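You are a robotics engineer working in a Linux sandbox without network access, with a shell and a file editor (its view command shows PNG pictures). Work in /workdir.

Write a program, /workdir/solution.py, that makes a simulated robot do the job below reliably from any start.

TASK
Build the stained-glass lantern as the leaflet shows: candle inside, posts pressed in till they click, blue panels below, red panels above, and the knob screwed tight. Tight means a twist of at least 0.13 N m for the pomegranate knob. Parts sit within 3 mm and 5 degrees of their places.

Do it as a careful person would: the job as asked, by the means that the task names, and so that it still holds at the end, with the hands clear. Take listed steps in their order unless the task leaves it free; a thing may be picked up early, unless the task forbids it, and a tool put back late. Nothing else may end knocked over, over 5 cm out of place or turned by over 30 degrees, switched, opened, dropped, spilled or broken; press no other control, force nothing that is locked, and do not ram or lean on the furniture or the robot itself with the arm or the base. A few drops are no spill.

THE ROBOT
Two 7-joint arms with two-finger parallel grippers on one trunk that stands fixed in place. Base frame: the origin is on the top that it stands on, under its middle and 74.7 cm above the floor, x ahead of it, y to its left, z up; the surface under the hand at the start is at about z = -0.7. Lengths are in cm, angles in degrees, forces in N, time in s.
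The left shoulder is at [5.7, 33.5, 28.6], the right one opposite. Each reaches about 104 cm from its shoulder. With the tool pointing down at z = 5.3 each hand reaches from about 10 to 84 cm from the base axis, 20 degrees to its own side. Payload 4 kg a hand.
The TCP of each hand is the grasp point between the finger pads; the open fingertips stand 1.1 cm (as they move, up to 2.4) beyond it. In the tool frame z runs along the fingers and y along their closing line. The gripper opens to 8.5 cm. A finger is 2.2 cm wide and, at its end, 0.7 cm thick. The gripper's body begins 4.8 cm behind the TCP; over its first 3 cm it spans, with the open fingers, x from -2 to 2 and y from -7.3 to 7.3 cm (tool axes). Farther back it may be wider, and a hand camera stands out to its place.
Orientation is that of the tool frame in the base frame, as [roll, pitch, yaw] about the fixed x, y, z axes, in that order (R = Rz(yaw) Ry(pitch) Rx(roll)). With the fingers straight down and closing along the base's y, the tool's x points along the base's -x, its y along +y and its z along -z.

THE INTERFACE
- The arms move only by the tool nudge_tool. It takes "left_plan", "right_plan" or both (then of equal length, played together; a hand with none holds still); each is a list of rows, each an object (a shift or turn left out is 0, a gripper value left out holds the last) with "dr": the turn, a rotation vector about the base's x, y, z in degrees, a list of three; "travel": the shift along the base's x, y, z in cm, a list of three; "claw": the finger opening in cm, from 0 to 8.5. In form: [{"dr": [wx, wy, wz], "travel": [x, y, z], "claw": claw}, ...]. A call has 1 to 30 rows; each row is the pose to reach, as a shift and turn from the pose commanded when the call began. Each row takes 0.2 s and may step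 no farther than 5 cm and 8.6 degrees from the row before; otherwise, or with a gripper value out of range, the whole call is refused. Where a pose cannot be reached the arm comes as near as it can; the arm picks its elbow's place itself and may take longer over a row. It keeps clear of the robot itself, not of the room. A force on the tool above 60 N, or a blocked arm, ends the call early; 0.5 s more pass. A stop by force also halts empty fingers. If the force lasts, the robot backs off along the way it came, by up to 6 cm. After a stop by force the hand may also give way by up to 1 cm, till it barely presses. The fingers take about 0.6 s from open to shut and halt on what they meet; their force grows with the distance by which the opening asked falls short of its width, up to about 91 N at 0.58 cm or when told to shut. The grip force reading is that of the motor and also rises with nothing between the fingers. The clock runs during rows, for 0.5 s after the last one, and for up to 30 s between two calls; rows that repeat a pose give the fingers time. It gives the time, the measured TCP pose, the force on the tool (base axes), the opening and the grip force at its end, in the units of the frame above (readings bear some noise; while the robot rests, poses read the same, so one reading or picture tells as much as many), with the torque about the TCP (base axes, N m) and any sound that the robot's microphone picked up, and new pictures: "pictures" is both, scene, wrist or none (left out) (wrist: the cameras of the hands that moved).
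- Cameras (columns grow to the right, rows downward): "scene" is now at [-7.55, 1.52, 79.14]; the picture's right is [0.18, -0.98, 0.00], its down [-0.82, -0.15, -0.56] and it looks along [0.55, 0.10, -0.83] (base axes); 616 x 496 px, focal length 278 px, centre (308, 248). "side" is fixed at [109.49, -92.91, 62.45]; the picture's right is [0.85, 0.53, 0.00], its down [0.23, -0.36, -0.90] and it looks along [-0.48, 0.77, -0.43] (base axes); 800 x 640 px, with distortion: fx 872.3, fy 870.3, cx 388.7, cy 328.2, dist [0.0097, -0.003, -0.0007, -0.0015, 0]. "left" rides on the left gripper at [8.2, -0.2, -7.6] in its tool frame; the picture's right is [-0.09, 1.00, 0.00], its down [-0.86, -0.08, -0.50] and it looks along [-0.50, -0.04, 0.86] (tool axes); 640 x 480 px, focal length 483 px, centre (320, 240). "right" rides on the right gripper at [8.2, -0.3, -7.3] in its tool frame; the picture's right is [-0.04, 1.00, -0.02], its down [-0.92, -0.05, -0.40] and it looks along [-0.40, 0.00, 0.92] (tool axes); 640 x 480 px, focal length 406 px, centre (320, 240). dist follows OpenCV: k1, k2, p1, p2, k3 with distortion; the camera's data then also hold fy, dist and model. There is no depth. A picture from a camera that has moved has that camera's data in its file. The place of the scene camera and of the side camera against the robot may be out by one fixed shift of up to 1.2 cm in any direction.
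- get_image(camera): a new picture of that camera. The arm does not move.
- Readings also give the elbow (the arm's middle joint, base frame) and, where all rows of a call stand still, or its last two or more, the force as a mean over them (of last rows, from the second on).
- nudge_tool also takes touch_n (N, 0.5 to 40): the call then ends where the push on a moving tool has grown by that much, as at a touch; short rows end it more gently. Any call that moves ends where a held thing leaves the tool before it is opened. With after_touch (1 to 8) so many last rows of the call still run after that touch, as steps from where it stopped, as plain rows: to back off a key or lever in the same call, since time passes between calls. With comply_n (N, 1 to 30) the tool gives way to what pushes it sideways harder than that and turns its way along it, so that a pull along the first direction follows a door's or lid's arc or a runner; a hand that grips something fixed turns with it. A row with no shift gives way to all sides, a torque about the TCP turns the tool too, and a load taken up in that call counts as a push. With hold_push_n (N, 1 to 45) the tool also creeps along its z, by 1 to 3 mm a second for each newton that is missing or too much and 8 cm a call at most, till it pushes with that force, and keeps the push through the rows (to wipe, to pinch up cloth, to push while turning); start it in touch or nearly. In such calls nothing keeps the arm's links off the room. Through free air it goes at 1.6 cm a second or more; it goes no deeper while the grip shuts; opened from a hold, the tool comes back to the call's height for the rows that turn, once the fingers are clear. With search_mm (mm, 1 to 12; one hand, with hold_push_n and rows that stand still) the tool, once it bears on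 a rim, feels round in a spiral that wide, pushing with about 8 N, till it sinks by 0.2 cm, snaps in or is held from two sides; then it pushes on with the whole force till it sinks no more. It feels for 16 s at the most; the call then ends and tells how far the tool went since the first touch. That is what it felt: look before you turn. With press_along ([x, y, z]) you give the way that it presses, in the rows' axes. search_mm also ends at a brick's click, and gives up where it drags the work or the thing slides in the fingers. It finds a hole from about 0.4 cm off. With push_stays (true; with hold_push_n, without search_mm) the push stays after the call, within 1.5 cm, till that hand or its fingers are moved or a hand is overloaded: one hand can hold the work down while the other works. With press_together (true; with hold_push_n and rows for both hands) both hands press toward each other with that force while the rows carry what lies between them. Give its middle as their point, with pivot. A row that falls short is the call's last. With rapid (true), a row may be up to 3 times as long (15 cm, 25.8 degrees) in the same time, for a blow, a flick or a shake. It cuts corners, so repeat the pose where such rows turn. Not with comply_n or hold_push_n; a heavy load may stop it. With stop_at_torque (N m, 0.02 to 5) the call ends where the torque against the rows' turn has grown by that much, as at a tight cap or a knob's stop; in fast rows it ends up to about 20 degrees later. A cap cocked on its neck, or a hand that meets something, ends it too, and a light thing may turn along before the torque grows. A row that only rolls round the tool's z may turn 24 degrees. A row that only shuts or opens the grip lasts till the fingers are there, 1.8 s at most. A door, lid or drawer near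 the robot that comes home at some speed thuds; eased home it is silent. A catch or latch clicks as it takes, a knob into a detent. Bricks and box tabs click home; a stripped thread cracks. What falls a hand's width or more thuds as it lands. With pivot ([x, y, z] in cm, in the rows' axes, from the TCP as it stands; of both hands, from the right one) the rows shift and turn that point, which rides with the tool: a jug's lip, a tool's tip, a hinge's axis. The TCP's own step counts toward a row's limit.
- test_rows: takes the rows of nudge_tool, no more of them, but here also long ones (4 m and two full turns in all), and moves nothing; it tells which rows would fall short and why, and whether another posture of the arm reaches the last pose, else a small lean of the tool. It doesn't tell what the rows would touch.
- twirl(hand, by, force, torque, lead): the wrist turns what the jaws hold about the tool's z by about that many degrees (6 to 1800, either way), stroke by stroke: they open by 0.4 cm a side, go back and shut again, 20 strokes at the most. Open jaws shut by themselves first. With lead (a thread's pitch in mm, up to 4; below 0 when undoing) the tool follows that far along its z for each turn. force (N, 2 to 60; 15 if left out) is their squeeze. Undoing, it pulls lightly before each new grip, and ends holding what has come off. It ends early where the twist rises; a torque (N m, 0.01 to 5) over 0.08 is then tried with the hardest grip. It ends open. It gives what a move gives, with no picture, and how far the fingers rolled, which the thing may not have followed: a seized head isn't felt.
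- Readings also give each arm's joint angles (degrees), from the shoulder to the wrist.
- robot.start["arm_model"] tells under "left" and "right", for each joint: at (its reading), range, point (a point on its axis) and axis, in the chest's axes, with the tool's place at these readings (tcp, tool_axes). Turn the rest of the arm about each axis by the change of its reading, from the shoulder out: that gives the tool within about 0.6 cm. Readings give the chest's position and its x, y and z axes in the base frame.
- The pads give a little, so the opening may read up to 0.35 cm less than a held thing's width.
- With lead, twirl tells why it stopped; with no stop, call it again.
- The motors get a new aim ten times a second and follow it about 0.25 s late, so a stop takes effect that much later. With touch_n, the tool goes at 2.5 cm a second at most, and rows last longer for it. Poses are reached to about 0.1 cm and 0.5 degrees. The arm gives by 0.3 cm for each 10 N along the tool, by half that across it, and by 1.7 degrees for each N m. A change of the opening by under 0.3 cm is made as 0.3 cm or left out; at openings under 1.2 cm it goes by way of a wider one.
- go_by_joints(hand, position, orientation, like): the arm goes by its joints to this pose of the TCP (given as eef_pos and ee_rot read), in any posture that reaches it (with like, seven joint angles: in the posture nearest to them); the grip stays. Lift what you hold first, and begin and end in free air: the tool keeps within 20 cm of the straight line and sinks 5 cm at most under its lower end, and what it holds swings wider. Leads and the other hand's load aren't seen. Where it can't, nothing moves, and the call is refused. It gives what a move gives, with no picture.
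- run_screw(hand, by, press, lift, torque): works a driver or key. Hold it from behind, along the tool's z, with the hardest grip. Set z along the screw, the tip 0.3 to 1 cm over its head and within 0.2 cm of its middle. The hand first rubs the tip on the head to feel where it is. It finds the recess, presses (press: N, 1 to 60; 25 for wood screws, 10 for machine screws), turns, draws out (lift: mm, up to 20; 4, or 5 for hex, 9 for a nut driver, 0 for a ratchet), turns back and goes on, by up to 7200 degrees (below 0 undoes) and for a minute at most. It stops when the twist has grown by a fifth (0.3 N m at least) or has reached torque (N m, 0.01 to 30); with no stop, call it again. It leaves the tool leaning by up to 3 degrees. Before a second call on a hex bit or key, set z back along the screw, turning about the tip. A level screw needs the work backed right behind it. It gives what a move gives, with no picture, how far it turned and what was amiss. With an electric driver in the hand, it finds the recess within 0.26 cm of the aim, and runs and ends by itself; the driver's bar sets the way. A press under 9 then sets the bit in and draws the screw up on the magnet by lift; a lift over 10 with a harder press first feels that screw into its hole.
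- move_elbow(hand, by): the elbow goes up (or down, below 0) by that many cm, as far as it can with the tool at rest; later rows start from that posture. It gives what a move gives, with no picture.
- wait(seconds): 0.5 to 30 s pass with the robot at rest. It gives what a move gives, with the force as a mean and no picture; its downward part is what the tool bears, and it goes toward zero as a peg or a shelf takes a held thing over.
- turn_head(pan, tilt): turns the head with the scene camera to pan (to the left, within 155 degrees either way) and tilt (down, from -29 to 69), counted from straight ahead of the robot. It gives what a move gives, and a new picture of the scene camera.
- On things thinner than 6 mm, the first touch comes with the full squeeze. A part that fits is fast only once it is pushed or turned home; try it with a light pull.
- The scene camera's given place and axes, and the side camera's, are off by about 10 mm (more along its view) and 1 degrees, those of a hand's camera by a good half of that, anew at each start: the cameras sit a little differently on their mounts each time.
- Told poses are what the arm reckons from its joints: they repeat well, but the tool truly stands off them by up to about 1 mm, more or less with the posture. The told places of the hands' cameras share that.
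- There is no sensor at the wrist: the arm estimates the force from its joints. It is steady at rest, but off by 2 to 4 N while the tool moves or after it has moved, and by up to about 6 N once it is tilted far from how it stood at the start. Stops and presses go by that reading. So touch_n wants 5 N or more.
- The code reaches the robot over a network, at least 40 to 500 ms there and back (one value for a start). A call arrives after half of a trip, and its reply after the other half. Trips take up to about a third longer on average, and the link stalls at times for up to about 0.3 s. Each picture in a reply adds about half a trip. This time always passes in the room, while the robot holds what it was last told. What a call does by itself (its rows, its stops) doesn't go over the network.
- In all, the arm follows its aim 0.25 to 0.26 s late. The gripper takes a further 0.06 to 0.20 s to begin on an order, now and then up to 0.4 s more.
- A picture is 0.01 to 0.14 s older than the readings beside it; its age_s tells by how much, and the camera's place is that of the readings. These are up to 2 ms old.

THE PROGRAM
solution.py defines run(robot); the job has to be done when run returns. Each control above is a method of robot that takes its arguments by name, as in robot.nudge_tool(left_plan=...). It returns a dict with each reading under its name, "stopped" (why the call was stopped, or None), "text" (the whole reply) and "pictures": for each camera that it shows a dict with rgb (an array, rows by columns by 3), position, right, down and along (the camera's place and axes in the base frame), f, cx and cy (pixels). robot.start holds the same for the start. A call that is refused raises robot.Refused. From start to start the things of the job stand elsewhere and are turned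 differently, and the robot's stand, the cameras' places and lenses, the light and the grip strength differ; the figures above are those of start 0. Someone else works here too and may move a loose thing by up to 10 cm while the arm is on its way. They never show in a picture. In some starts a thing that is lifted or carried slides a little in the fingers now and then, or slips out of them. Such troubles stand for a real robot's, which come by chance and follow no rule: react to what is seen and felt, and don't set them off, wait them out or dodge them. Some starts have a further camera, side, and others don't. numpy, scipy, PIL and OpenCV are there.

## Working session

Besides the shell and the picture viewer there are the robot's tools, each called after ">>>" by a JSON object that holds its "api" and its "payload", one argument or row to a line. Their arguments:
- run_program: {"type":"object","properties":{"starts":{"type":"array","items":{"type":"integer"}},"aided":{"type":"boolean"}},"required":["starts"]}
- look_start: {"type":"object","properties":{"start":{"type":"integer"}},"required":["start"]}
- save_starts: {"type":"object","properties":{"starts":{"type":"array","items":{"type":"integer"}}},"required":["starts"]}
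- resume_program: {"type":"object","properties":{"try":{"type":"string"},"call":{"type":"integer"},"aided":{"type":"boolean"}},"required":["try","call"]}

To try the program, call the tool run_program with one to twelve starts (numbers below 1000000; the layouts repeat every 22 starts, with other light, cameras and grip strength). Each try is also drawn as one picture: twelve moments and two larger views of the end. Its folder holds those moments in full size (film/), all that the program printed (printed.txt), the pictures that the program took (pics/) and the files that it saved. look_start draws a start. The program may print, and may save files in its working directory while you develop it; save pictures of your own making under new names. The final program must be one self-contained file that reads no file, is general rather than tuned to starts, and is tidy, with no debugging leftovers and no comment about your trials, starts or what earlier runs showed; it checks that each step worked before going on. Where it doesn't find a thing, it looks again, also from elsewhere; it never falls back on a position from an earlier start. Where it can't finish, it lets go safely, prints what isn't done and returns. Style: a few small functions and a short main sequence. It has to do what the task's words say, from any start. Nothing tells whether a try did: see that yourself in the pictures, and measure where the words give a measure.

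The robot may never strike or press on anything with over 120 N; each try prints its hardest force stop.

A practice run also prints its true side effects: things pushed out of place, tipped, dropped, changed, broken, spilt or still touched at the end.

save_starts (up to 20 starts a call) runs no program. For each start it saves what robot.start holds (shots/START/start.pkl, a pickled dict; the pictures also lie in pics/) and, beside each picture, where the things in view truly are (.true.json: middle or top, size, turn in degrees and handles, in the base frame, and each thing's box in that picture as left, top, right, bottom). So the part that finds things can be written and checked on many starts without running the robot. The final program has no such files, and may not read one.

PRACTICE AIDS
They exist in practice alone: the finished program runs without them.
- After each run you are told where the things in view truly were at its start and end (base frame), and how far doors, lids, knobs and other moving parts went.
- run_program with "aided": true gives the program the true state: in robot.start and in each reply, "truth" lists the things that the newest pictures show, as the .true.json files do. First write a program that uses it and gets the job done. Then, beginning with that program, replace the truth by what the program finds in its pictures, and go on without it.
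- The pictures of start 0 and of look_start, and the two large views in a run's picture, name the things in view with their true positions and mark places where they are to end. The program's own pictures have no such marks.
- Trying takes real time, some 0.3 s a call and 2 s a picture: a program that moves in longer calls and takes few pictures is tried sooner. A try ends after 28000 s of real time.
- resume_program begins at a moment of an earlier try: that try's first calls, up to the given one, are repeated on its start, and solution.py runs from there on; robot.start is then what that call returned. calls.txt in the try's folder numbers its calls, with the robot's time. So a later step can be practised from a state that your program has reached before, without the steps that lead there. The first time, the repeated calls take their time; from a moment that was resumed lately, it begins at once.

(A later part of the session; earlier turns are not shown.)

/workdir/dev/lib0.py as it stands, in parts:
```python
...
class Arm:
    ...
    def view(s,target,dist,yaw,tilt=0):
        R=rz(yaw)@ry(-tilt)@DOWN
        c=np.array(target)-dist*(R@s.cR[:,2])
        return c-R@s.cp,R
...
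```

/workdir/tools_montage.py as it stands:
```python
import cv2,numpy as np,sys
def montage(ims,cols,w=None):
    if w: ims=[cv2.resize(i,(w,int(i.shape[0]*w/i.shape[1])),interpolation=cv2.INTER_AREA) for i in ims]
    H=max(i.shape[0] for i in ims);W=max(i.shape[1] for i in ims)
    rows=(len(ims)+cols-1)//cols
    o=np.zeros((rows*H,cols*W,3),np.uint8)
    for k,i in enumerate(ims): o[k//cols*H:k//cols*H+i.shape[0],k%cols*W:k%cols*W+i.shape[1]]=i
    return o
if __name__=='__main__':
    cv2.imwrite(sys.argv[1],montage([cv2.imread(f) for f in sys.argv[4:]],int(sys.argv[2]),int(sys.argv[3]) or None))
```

View /workdir/tmp/a.png

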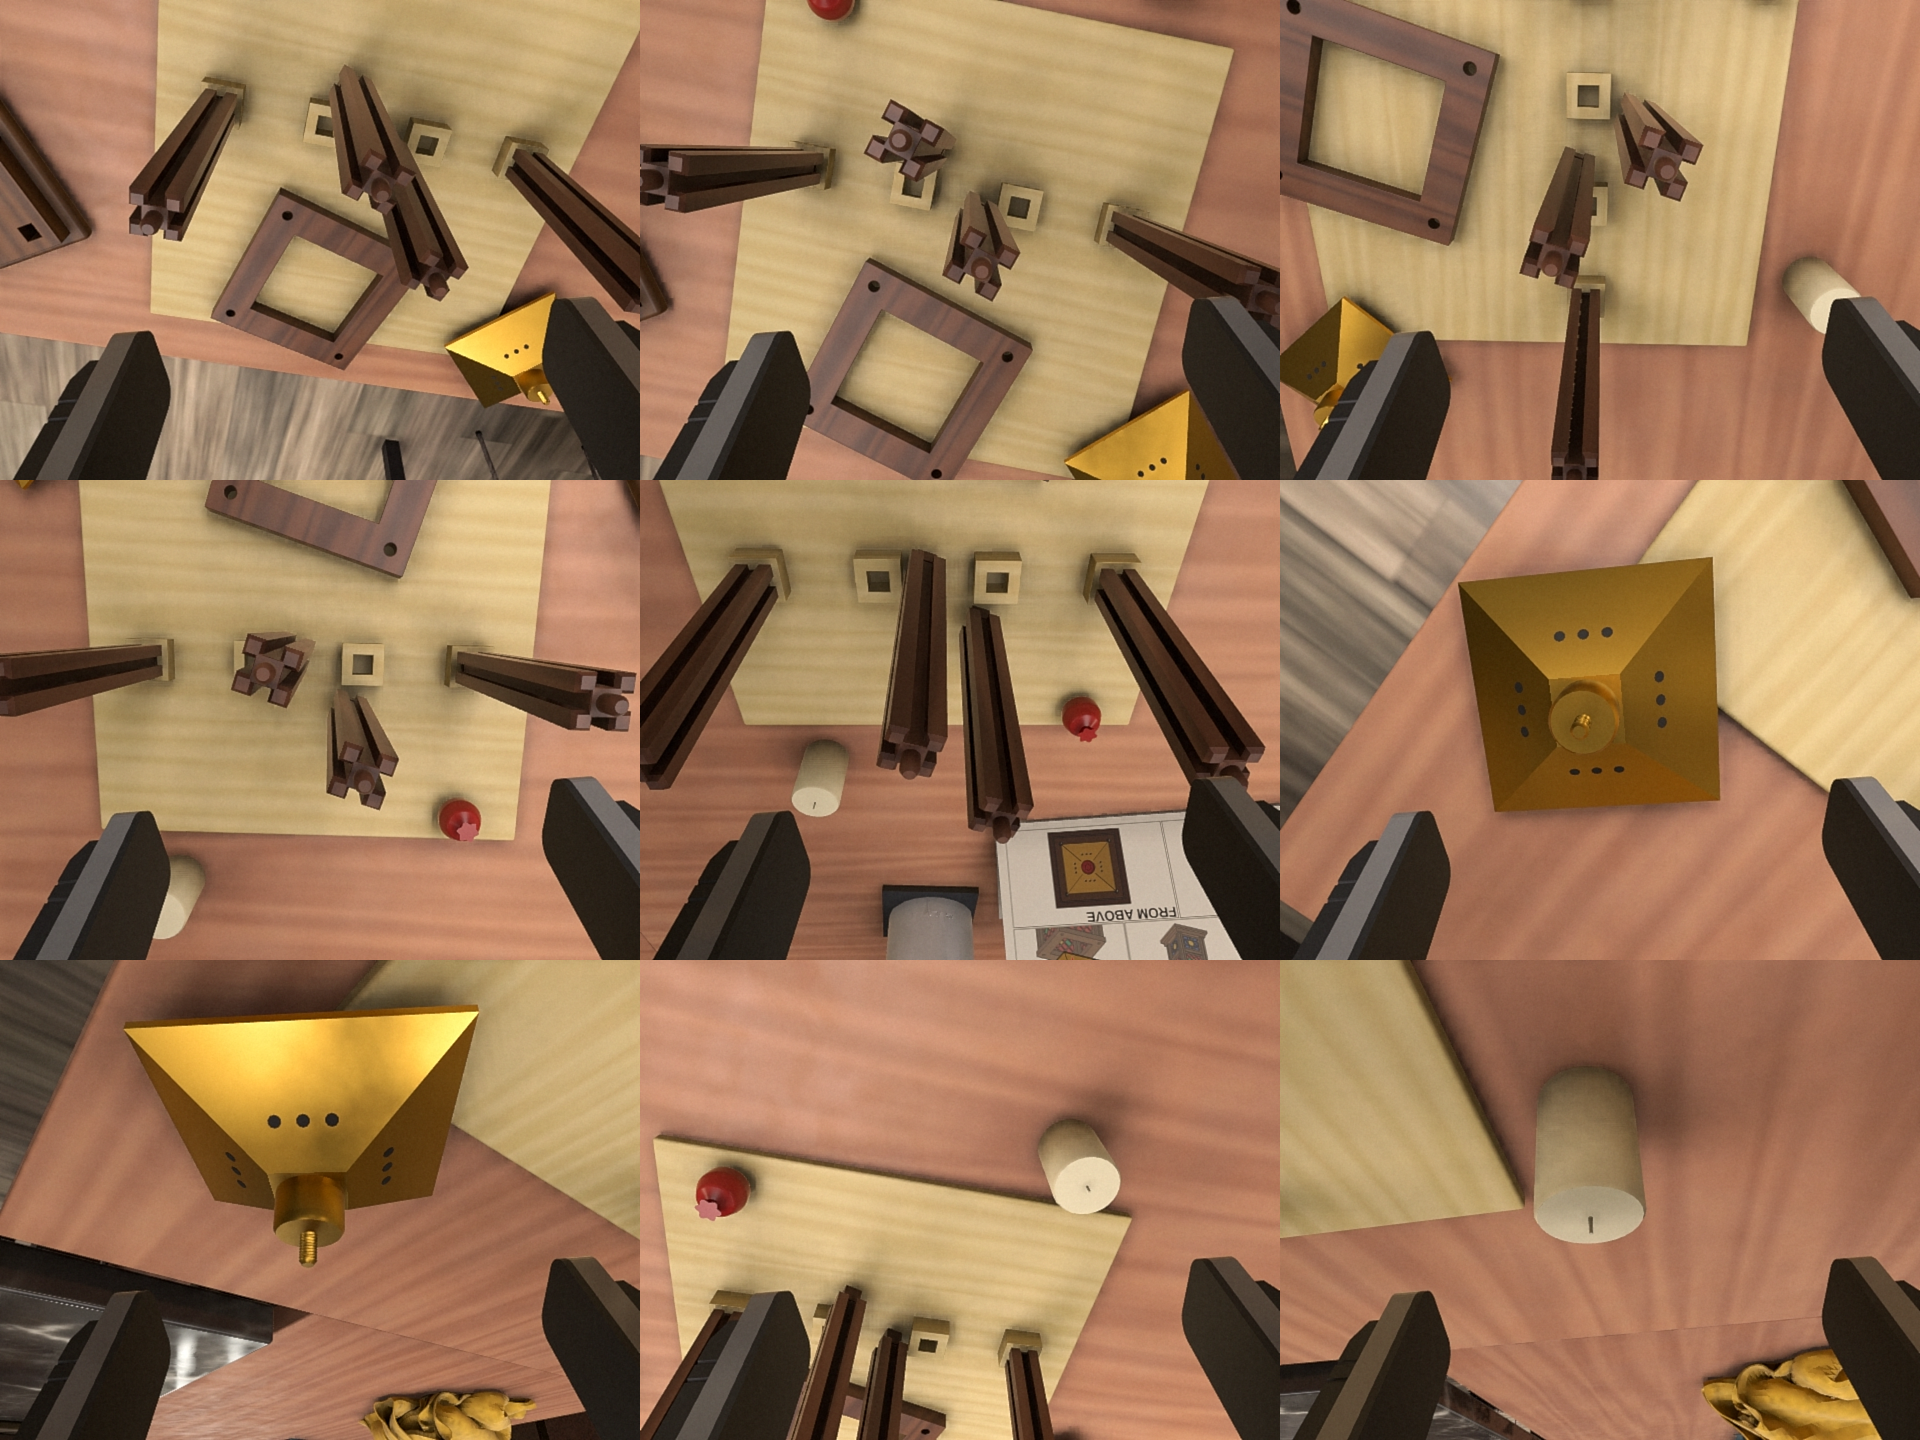

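```bash
cd /workdir; cat > dev/vis0.py <<'E'
import numpy as np, cv2, pickle
from scipy.spatial import ConvexHull
from scipy.optimize import least_squares
from scipy.spatial.transform import Rotation as Rot
def pose(p=(0,0,0),w=(0,0,0)):
    T=np.eye(4); T[:3,:3]=Rot.from_rotvec(w,degrees=True).as_matrix(); T[:3,3]=p; return T
def apply(T,p): return np.asarray(p)@T[:3,:3].T+T[:3,3]
inv=np.linalg.inv
def unit(v): return v/(np.linalg.norm(v,axis=-1,keepdims=True)+1e-12)
def rect(a,b,z,x=0,y=0): return np.array([[x+a,y+b,z],[x-a,y+b,z],[x-a,y-b,z],[x+a,y-b,z]],float)
def ring(r,z,x=0,y=0,n=24):
    a=np.arange(n)*2*np.pi/n; return np.c_[x+r*np.cos(a),y+r*np.sin(a),np.full(n,z)]
def box(a,b,z0,z1,x=0,y=0): return np.r_[rect(a,b,z0,x,y),rect(a,b,z1,x,y)]
class Shape:
    def __init__(s,pieces,marks=(),step=.3):
        s.planes=[];edges=[]
        for piece in pieces:
            h=ConvexHull(piece); s.planes.append(np.unique(h.equations.round(6),axis=0))
            for i,near in enumerate(h.neighbors):
                for k,j in enumerate(near):
                    n1,n2=h.equations[i,:3],h.equations[j,:3]
                    if i<j and n1@n2<.999: edges.append((*piece[np.delete(h.simplices[i],k)],n1,n2))
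        nsolid=len(edges)
        up=np.array([0,0,1.])
        edges+=[(a,b,up,0*up) for m in marks for a,b in zip(m,np.roll(m,1,0))]
        rows=[]
        for a,b,n1,n2 in edges:
            n=max(1,round(np.linalg.norm(b-a)/step))
            rows+=[(a+(b-a)*(i+.5)/n,unit(b-a),n1,n2) for i in range(n)]
        p,d,n1,n2=np.array(rows).transpose(1,0,2)
        keep=~(s.inside(p+.01*n1-.003*n2)|s.inside(p+.01*n2-.003*n1))|~n2.any(1)
        s.p,s.d,s.n1,s.n2=p[keep],d[keep],n1[keep],n2[keep]
    def inside(s,p): return np.any([(p@h[:,:3].T+h[:,3]).max(1)<0 for h in s.planes],0)
    def hides(s,p,eye):
        out=np.zeros(len(p),bool); ray=eye-p; p=p+.03*unit(ray)
        for h in s.planes:
            a=p@h[:,:3].T+h[:,3]+1e-4; b=ray@h[:,:3].T+1e-12; t=-a/b
            out|=np.where(b<0,t,0).max(1).clip(0)<np.where(b>0,t,1).min(1).clip(None,1)
        return out
    def visible(s,eye):
        f1,f2=((eye-s.p)*s.n1).sum(1)>0,((eye-s.p)*s.n2).sum(1)>0
        i=np.flatnonzero((f1^f2)|(f1&((s.n1*s.n2).sum(1)<.8)))
        return i[~s.hides(s.p[i],eye)]
class View:
    def __init__(s,pic,fix=None):
        s.rgb=pic['rgb']; s.img=cv2.GaussianBlur(pic['rgb'].astype('f4'),(0,0),.8)
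        s.told=np.eye(4); s.told[:3,:3]=Rot.from_matrix(np.array([pic['right'],pic['down'],pic['along']]).T).as_matrix(); s.told[:3,3]=pic['position']
        s.f,s.c=pic['f'],np.array([pic['cx'],pic['cy']])-.5
        s.fix=np.eye(4) if fix is None else fix
        s.tool=np.eye(4); s.tool[:3,:3]=pic['R']; s.tool[:3,3]=pic['p']
        s.mask=np.ones(s.rgb.shape[:2],np.uint8)
        w=pic.get('w',8.5)/2
        for sg in (1,-1):
            pts=np.r_[rect(1.6,.9,1.6,0,sg*(w+.4)),rect(1.9,2,-3,0,sg*(w+1.4))]
            cv2.fillConvexPoly(s.mask,cv2.convexHull(s.pix(apply(inv(s.told)@s.tool,pts)).astype('i4')),0)
    @property
    def T(s): return s.told@s.fix
    def pix(s,q): return q[...,:2]/np.maximum(q[...,2:],.1)*s.f+s.c
    def project(s,p): return s.pix(apply(inv(s.T),p))
    def ray(s,uv): return unit(s.T[:3,:3]@np.r_[(np.array(uv)-s.c)/s.f,1])
def sample(img,uv): 
    uv=uv.astype('f4'); return cv2.remap(img,uv if uv.ndim==3 else uv[None],None,cv2.INTER_LINEAR)
def match(shape,view,M,reach):
    i=shape.visible(inv(M)[:3,3]); p=shape.p[i]
    uv=view.pix(apply(M,p)); t=unit(view.pix(apply(M,p+.01*shape.d[i]))-uv); n=t[:,::-1]*[1,-1]
    h,w=view.mask.shape; m=reach+3
    ok=(uv>m).all(1)&(uv<[w-m,h-m]).all(1)&(sample(view.mask,uv)[0]>0)
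    p,uv,t,n=p[ok],uv[ok],t[ok],n[ok]
    if not len(p): return p,uv,n,np.zeros(0),np.zeros(0)
    o=np.arange(-reach-1.5,reach+1.6,.5)
    prof=sum(sample(view.img,uv[:,None]+o[:,None]*n[:,None]+k*t[:,None]) for k in(-1,0,1))/3
    g=np.linalg.norm(prof[:,4:]-prof[:,:-4],axis=2); o=o[3:-3]
    l,c,r=g[:,:-2],g[:,1:-1],g[:,2:]
    strength=c/(np.linalg.norm(prof[:,3:-3],axis=2)+40)
    val=np.where((c>=l)&(c>r),strength**2/(strength**2+.07**2),0)
    k=(val*np.exp(-.5*(o/reach)**2)).argmax(1); j=np.arange(len(p)),k
    off=o[k]+.25*(l[j]-r[j])/np.minimum(l[j]-2*c[j]+r[j],-1e-6)*(val[j]>0)
    return p,uv+off[:,None]*n,n,val[j],off
def fit(shape,views,place,sigma,reaches=(8,5,3,2,2),q=None):
    sigma=np.array(sigma,float); q=np.zeros(len(sigma)) if q is None else q
    for reach in reaches:
        ms=[match(shape,v,place(q,v),reach) for v in views]
        def res(q):
            return np.concatenate([((v.pix(apply(place(q,v),p))-uv)*n).sum(1) for v,(p,uv,n,w,_) in zip(views,ms)])
        w0=np.concatenate([m[3] for m in ms])
        r=res(q); J=np.array([(res(q+d)-r)*1e3 for d in np.diag(sigma)*1e-3]).T
        x=np.zeros(len(q))
        for c in np.geomspace(reach,max(.5,reach/5),8):
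            w=w0/(1+((r+J@x)/c)**2)**2
            x=-np.linalg.solve(J.T*w@J+np.eye(len(q)),J.T*w@r+q/sigma)
        q=q+x*sigma; r=r+J@x
    return q,np.mean(w0*np.exp(-.5*(r/.8)**2)),r,w
def draw(view,shape,T,im=None,z=2,col=(0,255,0),M=None):
    if im is None: im=cv2.resize(view.rgb[:,:,::-1],None,fx=z,fy=z,interpolation=cv2.INTER_CUBIC)
    if M is None: M=inv(view.T)@T
    for u in view.pix(apply(M,shape.p[shape.visible(inv(M)[:3,3])])):
        u=np.round((u+.5)*z-.5).astype(int)
        if abs(u).max()<1e4: cv2.circle(im,tuple(u),1 if z>2 else 0,col,-1)
    return im
def load(f,fix=None): return View(pickle.load(open(f,'rb')),fix)
def tri(obs):
    A=np.zeros((3,3));b=np.zeros(3)
    for v,uv in obs:
        d=v.ray(uv);P=np.eye(3)-np.outer(d,d);A+=P;b+=P@v.T[:3,3]
    x=np.linalg.solve(A,b)
    return x,[np.round(v.project(x)-uv,1) for v,uv in obs]
def onz(v,uv,z):
    d=v.ray(uv);c=v.T[:3,3];return c+d*(z-c[2])/d[2]
np.set_printoptions(precision=3,suppress=True,linewidth=150)
E
cat > dev/cal0.py <<'E'
import sys; sys.path[:0]=['dev','.']
from vis0 import *
from tools_montage import montage
C=[(1,1),(-1,1),(-1,-1),(1,-1)]
base=Shape([box(7.5,7.5,0,1.2),box(6.75,6.75,1.2,2.88)],[rect(.62,.62,2.88,5*a,5*b) for a,b in C]+[ring(1.8,2.88)])
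for h in 'LR':
    V=[load(f'runs/005_start0/{h}b{k}.pkl') for k in range(9)]
    def place(q,v): return inv(v.told@pose(q[:3],q[3:6]))@pose(np.array([57.4,6.8,-.7])+q[6:9],[0,0,35+q[9]])@np.diag([.98+q[10]]*3+[1])
    q,sc,r,w=fit(base,V,place,[1,1,1,1,1,1,1,1,1,3,.03],(20,14,10,6,4,3,2,2))
    print(h,q,sc,np.sqrt((w*r*r).sum()/w.sum()))
    cv2.imwrite(f'tmp/{h}.png',montage([draw(v,base,None,M=place(q,v),z=3)[100:1300,300:1600] for v in V[2::2]],2,1000))
E
python3 dev/cal0.py
```

```text
L [ 0.207  0.223  1.525 -0.587  0.561  0.087 -0.076 -0.045  0.047 -0.171 -0.035] 0.4681327296653308 0.2946078425672311
R [ 0.111 -0.297  2.184 -0.444 -0.385  0.552 -0.037 -0.1   -0.131 -0.434 -0.018] 0.5509694311016295 0.28486528282691426
```

View /workdir/tmp/L.png

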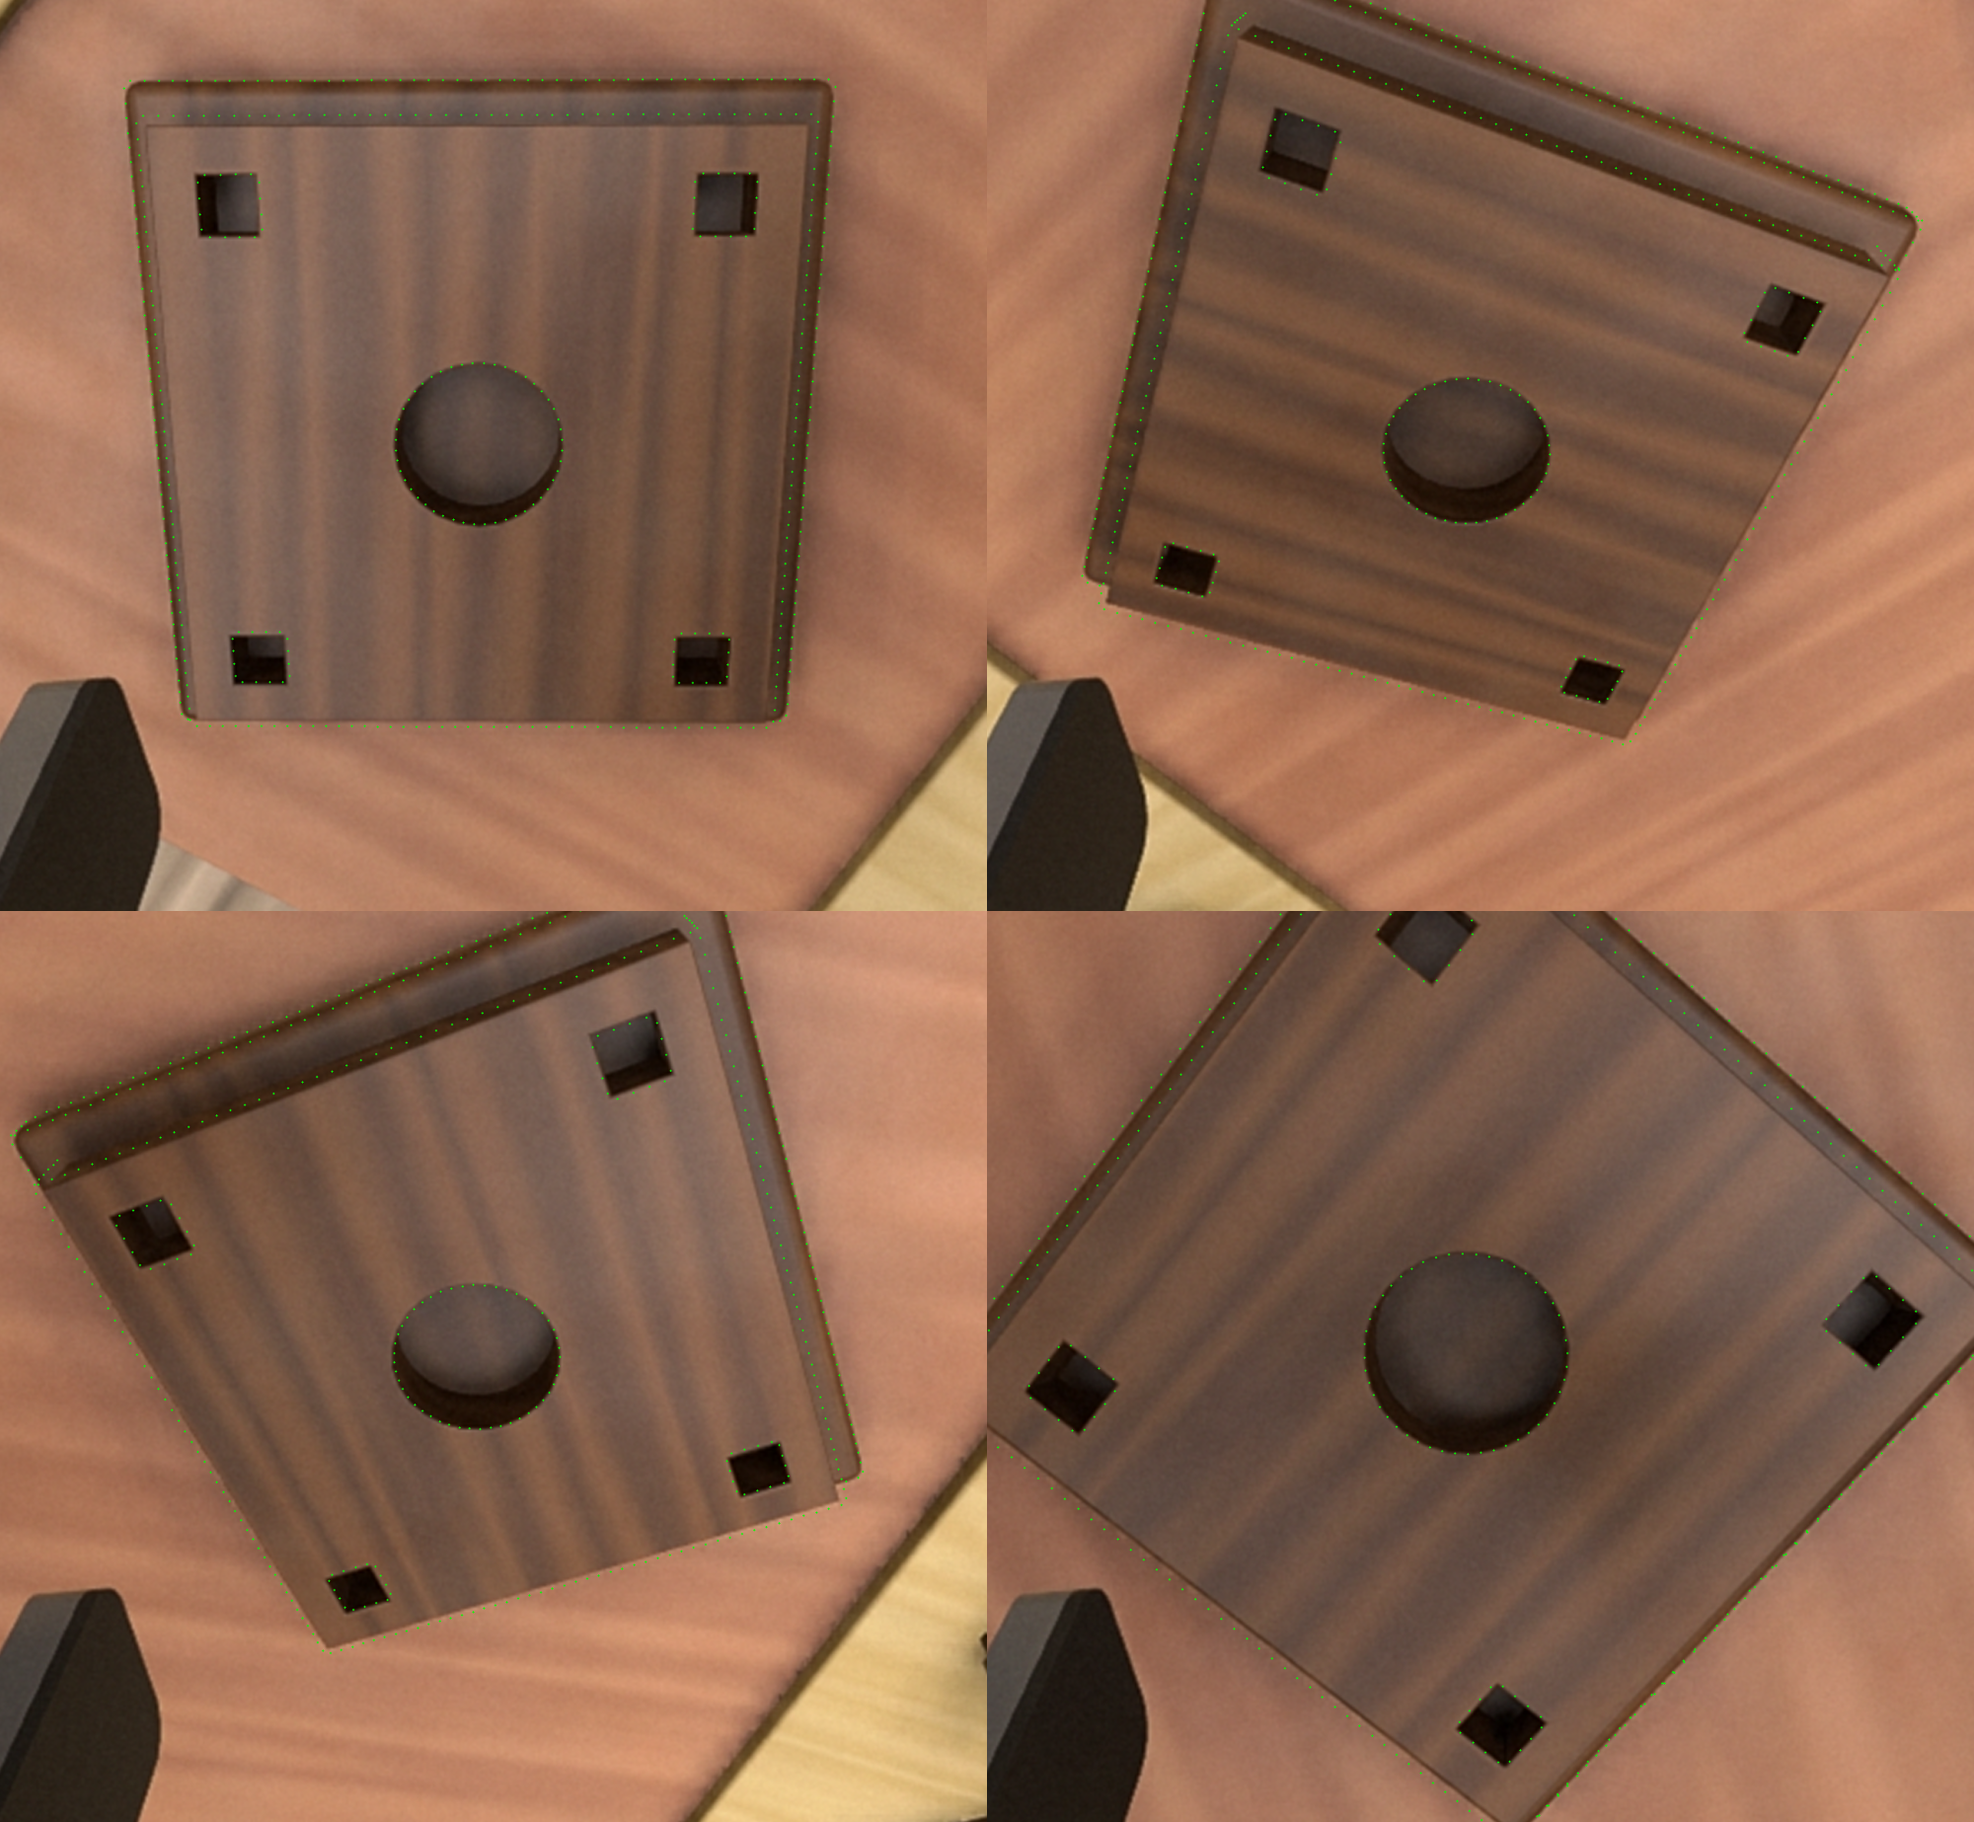

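```bash
cd /workdir; cat > dev/cal1.py <<'E'
import sys; sys.path[:0]=['dev','.']
from vis0 import *
C=[(1,1),(-1,1),(-1,-1),(1,-1)]
base=Shape([box(6.2,6.2,-.001,0)],[rect(.585,.585,0,4.75*a,4.75*b) for a,b in C]+[ring(1.7,0,n=48)],step=.2)
def warp(d,p):
    p=p.copy(); r=np.hypot(p[:,0],p[:,1]); m=r<2.5
    p[m,:2]*=1+d[0]/1.7
    p[~m,:2]=np.sign(p[~m,:2])*np.interp(abs(p[~m,:2]),[0,4.165,5.335,6.2],[0,4.165-d[1],5.335+d[1],6.2+d[2]])
    return p
for h in 'LR':
    V=[load(f'runs/005_start0/{h}b{k}.pkl') for k in range(9)]
    def place(q,v): return inv(v.told@pose(q[:3],q[3:6]))@pose(np.array([57.4,6.8,2.1])+q[6:9],[0,0,35+q[9]])@np.diag([1+q[10]]*3+[1])
    q,sc,r,w=fit(base,V,place,[1,1,1,1,1,1,1,1,1,3,.03],(20,14,10,6,4,3,2,2))
    print(h,q,sc,np.sqrt((w*r*r).sum()/w.sum()))
    ms=[]
    for v in V:
        M=place(q,v); pl=lambda x,v:M@pose(x[:3],x[3:])
        x,sc,r,w=fit(base,[v],pl,[.3,.3,.3,.3,.3,.3],(4,3,2,2)); print('   ',x,'%.2f %.2f'%(sc,np.sqrt((w*r*r).sum()/w.sum())))
        ms.append(match(base,v,pl(x,v),1.5))
    for free in ([],[14],[14,15,16,17]):
      for jit in (1e-4,.02):
        def res(x):
            o=[]
            for i,(v,(p,uv,n,w,_)) in enumerate(zip(V,ms)):
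                c=apply(place(x,v),warp(x[11:14],p)+x[18+3*i:21+3*i]); u=c[:,:2]/c[:,2:]
                u=u*(1+x[17]*(u*u).sum(1,keepdims=True))
                o.append(((u*v.f*(1+x[14])+v.c+x[15:17]-uv)*n).sum(1)*w)
            o.append(np.array([x[k]*1e4 for k in range(14,18) if k not in free]))
            o.append(np.repeat(x[18:]/jit*.1,9))
            return np.concatenate(o)
        s=least_squares(res,np.r_[q,np.zeros(7+27)],loss='soft_l1',f_scale=.3,x_scale='jac')
        print(free,jit,s.x[:18],'%.1f'%s.cost)
        if jit>.01: print(s.x[18:].reshape(-1,3).T)
E
python3 dev/cal1.py
```

```text
L [ 0.231  0.33   0.802 -0.312  0.526  0.048 -0.055 -0.042 -0.023 -0.138  0.035] 0.8135935411357514 0.2207148330033871
    [-0.013  0.016  0.011 -0.099  0.03   0.012] 0.89 0.14
    [ 0.001 -0.009 -0.003  0.01   0.068 -0.024] 0.92 0.13
    [ 0.011  0.007 -0.043  0.116 -0.267 -0.003] 0.82 0.21
    [ 0.001  0.004  0.013 -0.089  0.128 -0.021] 0.87 0.18
    [-0.016 -0.029  0.029 -0.33   0.305 -0.043] 0.86 0.19
    [-0.011  0.008 -0.07   0.299 -0.016 -0.048] 0.74 0.25
    [ 0.011  0.035  0.01   0.035  0.097 -0.027] 0.85 0.18
    [-0.005 -0.004  0.005 -0.043  0.013  0.016] 0.91 0.14
    [-0.016  0.003  0.001 -0.066 -0.009 -0.042] 0.72 0.22
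[] 0.0001 [ 0.239  0.332  0.801 -0.302  0.509  0.061 -0.057 -0.043 -0.029 -0.169  0.036  0.002 -0.01  -0.005  0.     0.    -0.    -0.   ] 163.4
[] 0.02 [ 0.279  0.332  0.784 -0.287  0.42   0.15  -0.058 -0.043 -0.042 -0.292  0.037  0.001 -0.011 -0.006  0.     0.    -0.    -0.   ] 103.0
[[-0.022  0.011  0.009 -0.001 -0.017 -0.007  0.02  -0.001  0.007]
 [ 0.003 -0.021  0.01   0.005 -0.023  0.001  0.024  0.003 -0.003]
 [ 0.004 -0.01  -0.023  0.011  0.004 -0.049  0.028  0.01   0.016]]
[14] 0.0001 [ 0.24   0.331  0.803 -0.301  0.502  0.068 -0.057 -0.043 -0.033 -0.177  0.031  0.002 -0.01  -0.005  0.005  0.    -0.     0.   ] 162.6
[14] 0.02 [ 0.281  0.32   0.787 -0.306  0.407  0.161 -0.057 -0.044 -0.05  -0.304  0.03   0.002 -0.011 -0.006  0.007  0.    -0.     0.   ] 101.1
[[-0.02   0.01   0.008 -0.003 -0.017 -0.007  0.022 -0.003  0.008]
 [ 0.    -0.019  0.011  0.004 -0.024  0.001  0.024  0.003 -0.001]
 [ 0.003 -0.004 -0.025  0.012  0.005 -0.053  0.029  0.009  0.014]]
[14, 15, 16, 17] 0.0001 [ 0.239  0.343  0.767  0.103  0.498  0.043 -0.058 -0.042 -0.015 -0.149  0.044  0.003 -0.011 -0.005 -0.007 -0.168 -3.416  0.007] 160.6
[14, 15, 16, 17] 0.02 [ 0.3    0.319  0.754  0.118  0.443  0.176 -0.058 -0.046 -0.023 -0.322  0.044  0.003 -0.011 -0.005 -0.007  0.545 -3.941  0.002] 98.3
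[[-0.019  0.007  0.008 -0.005 -0.018 -0.007  0.025 -0.007  0.015]
 [-0.007 -0.019  0.014  0.007 -0.025  0.003  0.023  0.005 -0.001]
 [ 0.006 -0.005 -0.025  0.011  0.006 -0.058  0.028  0.009  0.012]]
R [ 0.016 -0.355  1.87  -0.581 -0.111 -0.41  -0.05  -0.091 -0.093  0.532  0.033] 0.7023724360068928 0.277224638546988
    [-0.017 -0.009  0.064 -0.128  0.099  0.065] 0.84 0.18
    [-0.025 -0.018  0.008 -0.269  0.078  0.046] 0.85 0.18
    [ 0.027  0.032 -0.01  -0.112 -0.327  0.054] 0.76 0.21
    [-0.003 -0.008 -0.04  -0.524 -0.017  0.034] 0.75 0.22
    [-0.001  0.003  0.027 -0.081  0.117 -0.009] 0.76 0.23
    [ 0.004 -0.024 -0.08  -0.03   0.005 -0.014] 0.65 0.26
    [-0.006  0.019 -0.036  0.085  0.337 -0.04 ] 0.78 0.22
    [ 0.011 -0.034  0.143 -0.678 -0.202 -0.074] 0.75 0.25
    [ 0.02  -0.025  0.025  0.284  0.022  0.037] 0.72 0.23
[] 0.0001 [ 0.009 -0.351  1.836 -0.568 -0.094 -0.319 -0.047 -0.091 -0.092  0.458  0.036 -0.004 -0.02  -0.007  0.    -0.    -0.    -0.   ] 215.4
[] 0.02 [ 0.132 -0.27   1.873 -0.364 -0.386  0.313 -0.044 -0.103 -0.117 -0.229  0.034 -0.002 -0.02  -0.008  0.    -0.    -0.    -0.   ] 133.8
[[-0.044 -0.001  0.034  0.014 -0.009  0.008 -0.029  0.013  0.009]
 [-0.033 -0.028  0.045  0.007 -0.004 -0.013  0.028 -0.01   0.012]
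 [ 0.005 -0.027  0.008 -0.001  0.038 -0.066 -0.017  0.01   0.038]]
[14] 0.0001 [ 0.005 -0.342  1.853 -0.564 -0.086 -0.293 -0.045 -0.088 -0.107  0.432  0.012 -0.003 -0.02  -0.005  0.023 -0.    -0.    -0.   ] 206.5
[14] 0.02 [ 0.133 -0.299  1.87  -0.44  -0.388  0.336 -0.041 -0.102 -0.127 -0.251  0.021 -0.002 -0.02  -0.007  0.014 -0.    -0.    -0.   ] 131.4
[[-0.031 -0.006  0.03   0.015 -0.003  0.006 -0.03   0.016  0.002]
 [-0.038 -0.028  0.046  0.011 -0.003 -0.013  0.023 -0.004  0.008]
 [ 0.004 -0.017  0.001  0.001  0.039 -0.076 -0.017  0.012  0.034]]
[14, 15, 16, 17] 0.0001 [ 0.011 -0.34   1.892 -0.317 -0.218 -0.243 -0.045 -0.089 -0.096  0.37   0.02  -0.005 -0.019 -0.005  0.014 -0.895 -1.81  -0.011] 204.9
[14, 15, 16, 17] 0.02 [ 0.126 -0.323  1.849 -0.081 -0.392  0.282 -0.039 -0.101 -0.104 -0.195  0.036 -0.002 -0.02  -0.006 -0.001 -0.156 -3.086 -0.004] 129.1
[[-0.021 -0.008  0.029  0.01  -0.     0.003 -0.028  0.014  0.   ]
 [-0.038 -0.028  0.047  0.015 -0.002 -0.013  0.018  0.001  0.002]
 [ 0.005 -0.014 -0.002  0.003  0.04  -0.082 -0.016  0.013  0.029]]
```

```bash
cd /workdir; cat > dev/fing0.py <<'E'
import sys; sys.path[:0]=['dev','.']
from vis0 import *
from tools_montage import montage
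FIX={'L':pose([0.279,0.332,0.784],[-0.287,0.42,0.15]),'R':pose([0.132,-0.27,1.873],[-0.364,-0.386,0.313])}
def ortho(v,O,a,b,ra,rb,res=.005,gain=1,grid=.5):
    A,B=np.meshgrid(np.arange(*ra,res),np.arange(*rb,res))
    P=np.array(O)+A[...,None]*a+B[...,None]*b
    im=cv2.remap(v.rgb[:,:,::-1].copy(),v.project(P).astype('f4'),None,cv2.INTER_CUBIC)
    im=(255*(im/255.)**(1/gain)).astype('u1')
    for t in np.arange(np.ceil(ra[0]/grid)*grid,ra[1],grid):
        u=int(round((t-ra[0])/res)); im[::4,u]=(0,255,0); cv2.putText(im,'%g'%round(t,2),(u+2,12),0,.4,(0,255,255))
    for t in np.arange(np.ceil(rb[0]/grid)*grid,rb[1],grid):
        u=int(round((t-rb[0])/res)); im[u,::4]=(0,255,0); cv2.putText(im,'%g'%round(t,2),(2,u+12),0,.4,(0,255,255))
    return im
if __name__=='__main__':
  ims=[]
  for h,f in (('L','Lc2'),('R','Rb5')):
    v=load(f'runs/005_start0/{f}.pkl',FIX[h])
    for sg in (1,-1):
        ims.append(ortho(v,apply(v.tool,[0,sg*4.265,0]),v.tool[:3,0],v.tool[:3,2],(-2,2.5),(-2,2),gain=1.8))
  cv2.imwrite('tmp/a.png',montage(ims,2))
E
python3 dev/fing0.py
```

```text
(no output)
```

View /workdir/tmp/a.png

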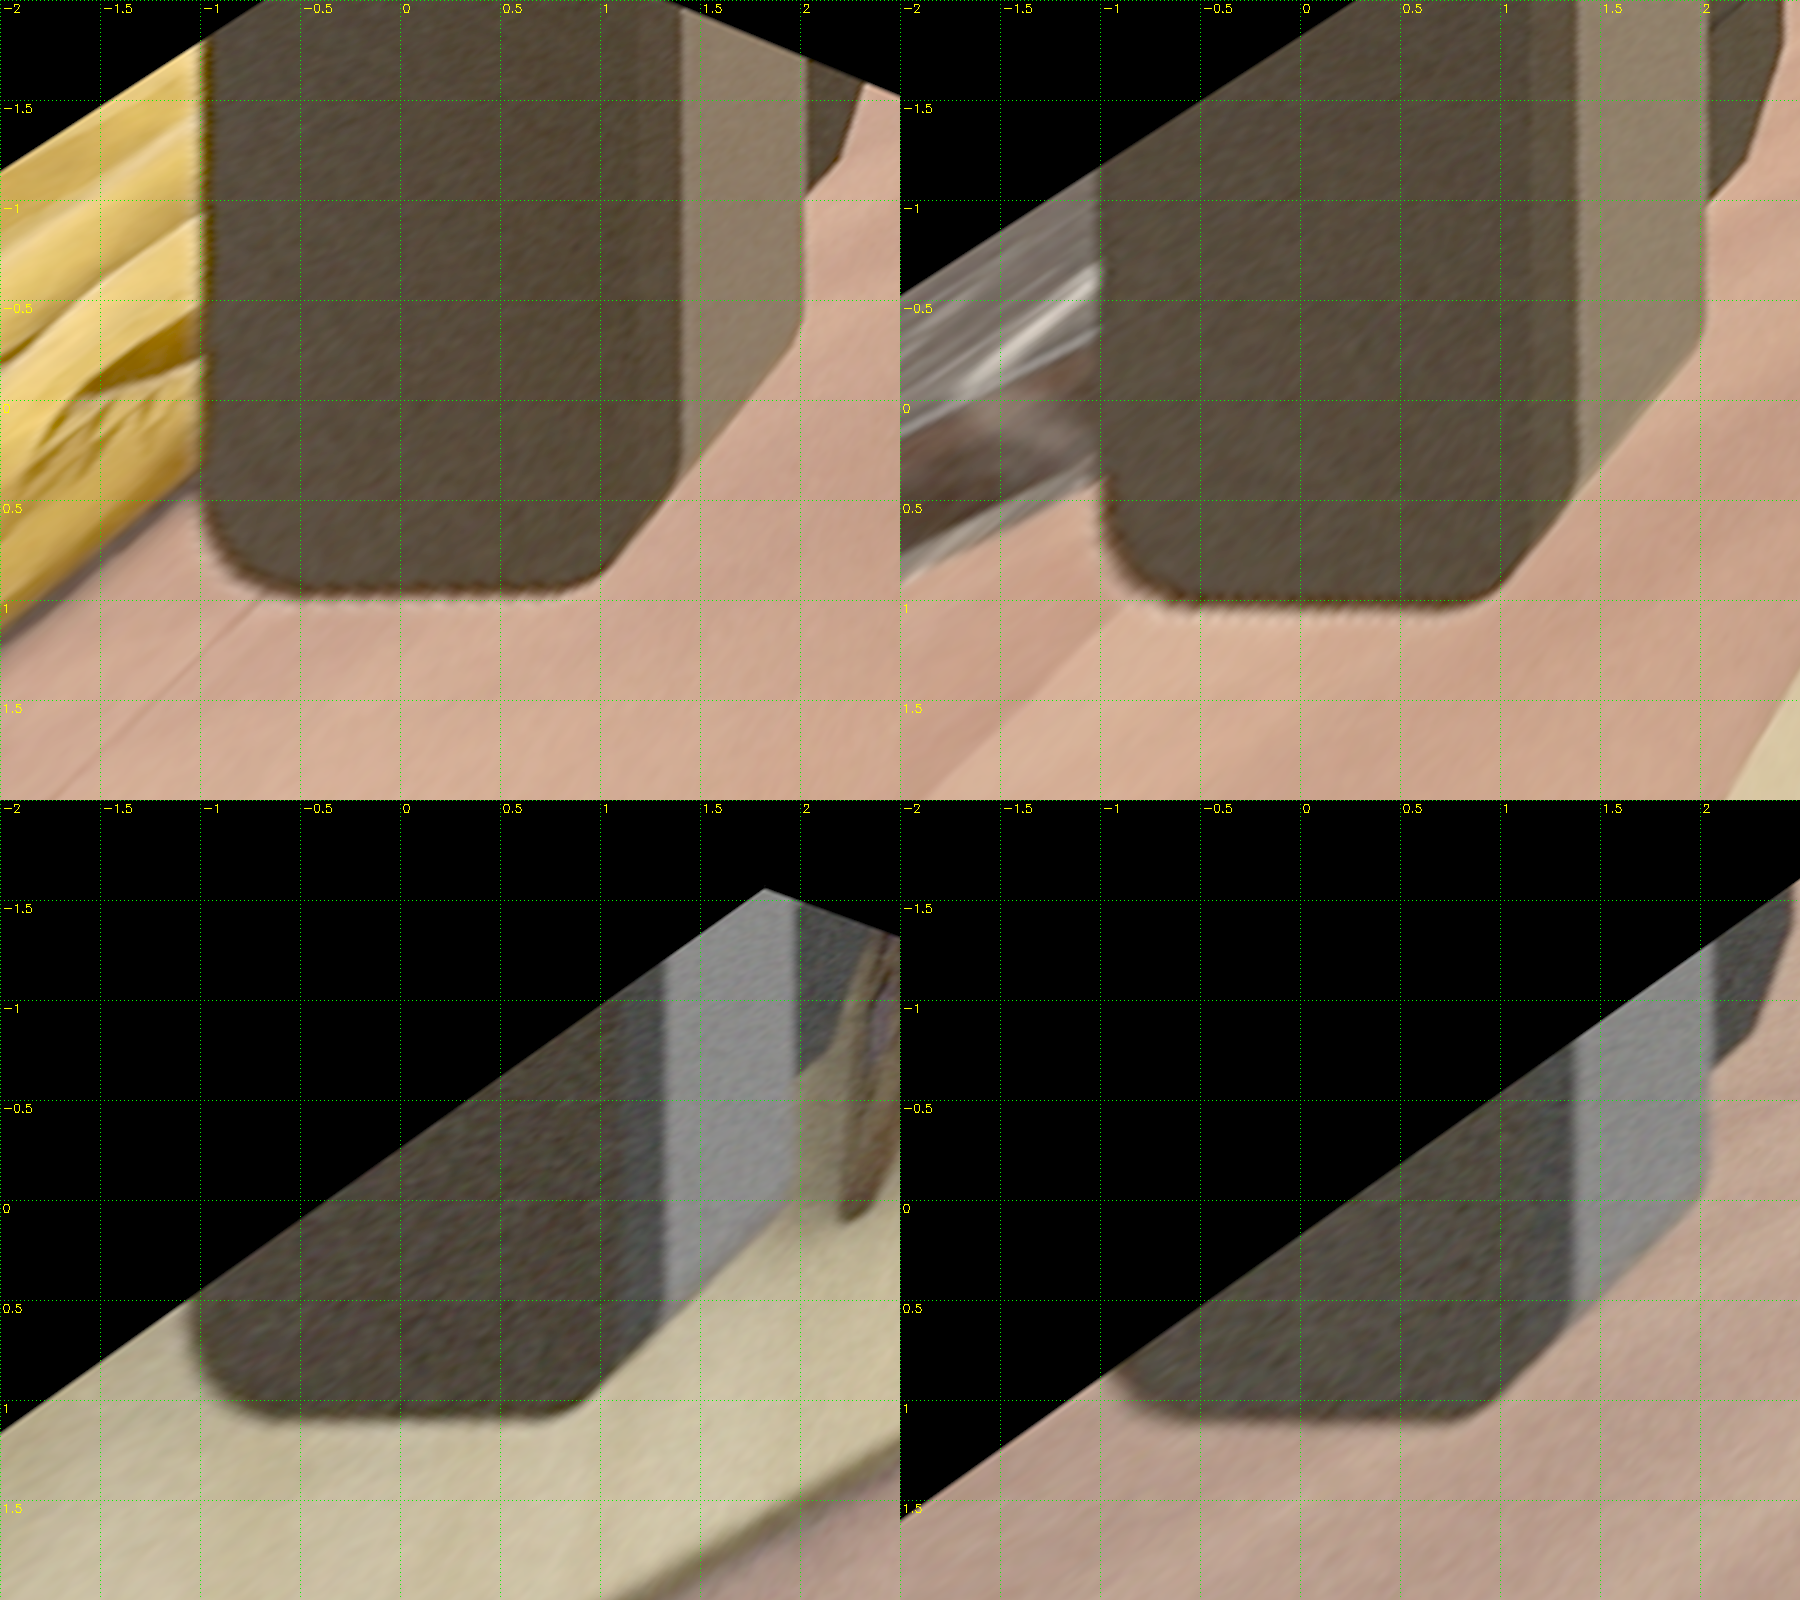

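```bash
cd /workdir; cat > dev/geo0.py <<'E'
import sys; sys.path[:0]=['dev','.']
from fing0 import *
L=lambda n: load(f'runs/005_start0/{n}.pkl',FIX['L'])
p1,p2,p3,p4=L('Lp1'),L('Lp2'),L('Lp3'),L('Lp4')
A=tri([(p1,(901-640,140)),(p2,(1666-1280,171)),(p3,(364,783-480))]);print(A)
B=tri([(p1,(983-640,270)),(p2,(1551-1280,266)),(p3,(264,673-480))]);print(B)
print(tri([(p1,(649-640,181)),(p3,(621,705-480)),(L('Lp0'),(147,229))]))
print('knob',tri([(p3,(467,831-480)),(p4,(1088-640,734-480)),(L('Lc0'),(709-640,1210-960))]))
print('candle',tri([(p4,(815-640,802-480)),(L('Lc2'),(1590-1280,1217-960)),(L('Lc0'),(1087-640,1186-960))]))
X,Y=np.eye(3)[:2]
ims=[]
for v,P in ((p1,A[0]),(p3,A[0]),(p2,A[0]),(p1,B[0]),(p3,B[0]),(p2,B[0])):
    ims.append(ortho(v,P-[0,0,1.0],X,Y,(-1.6,1.6),(-1.6,1.6),gain=1.6))
cv2.imwrite('tmp/a.png',montage(ims,3))
E
python3 dev/geo0.py
```

```text
(array([43.781, 31.989, 16.356]), [array([-1.7, -0.6]), array([-0.8, -0.7]), array([-2.2,  0.5])])
(array([47.004, 35.372, 16.273]), [array([-2.1, -1.2]), array([-0.5,  0. ]), array([-2.3, -0.2])])
(array([46.97 , 24.669, 16.504]), [array([-8.7,  0.5]), array([-6. , -0.7]), array([ 1.8, -1.6])])
knob (array([37.126, 23.962,  3.178]), [array([ 0.6, -0.2]), array([-0.7,  0.1]), array([-0.2, -0. ])])
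candle (array([30.381, 42.39 ,  4.166]), [array([ 0.1, -0. ]), array([-0.1, -0.1]), array([0.2, 0. ])])
```

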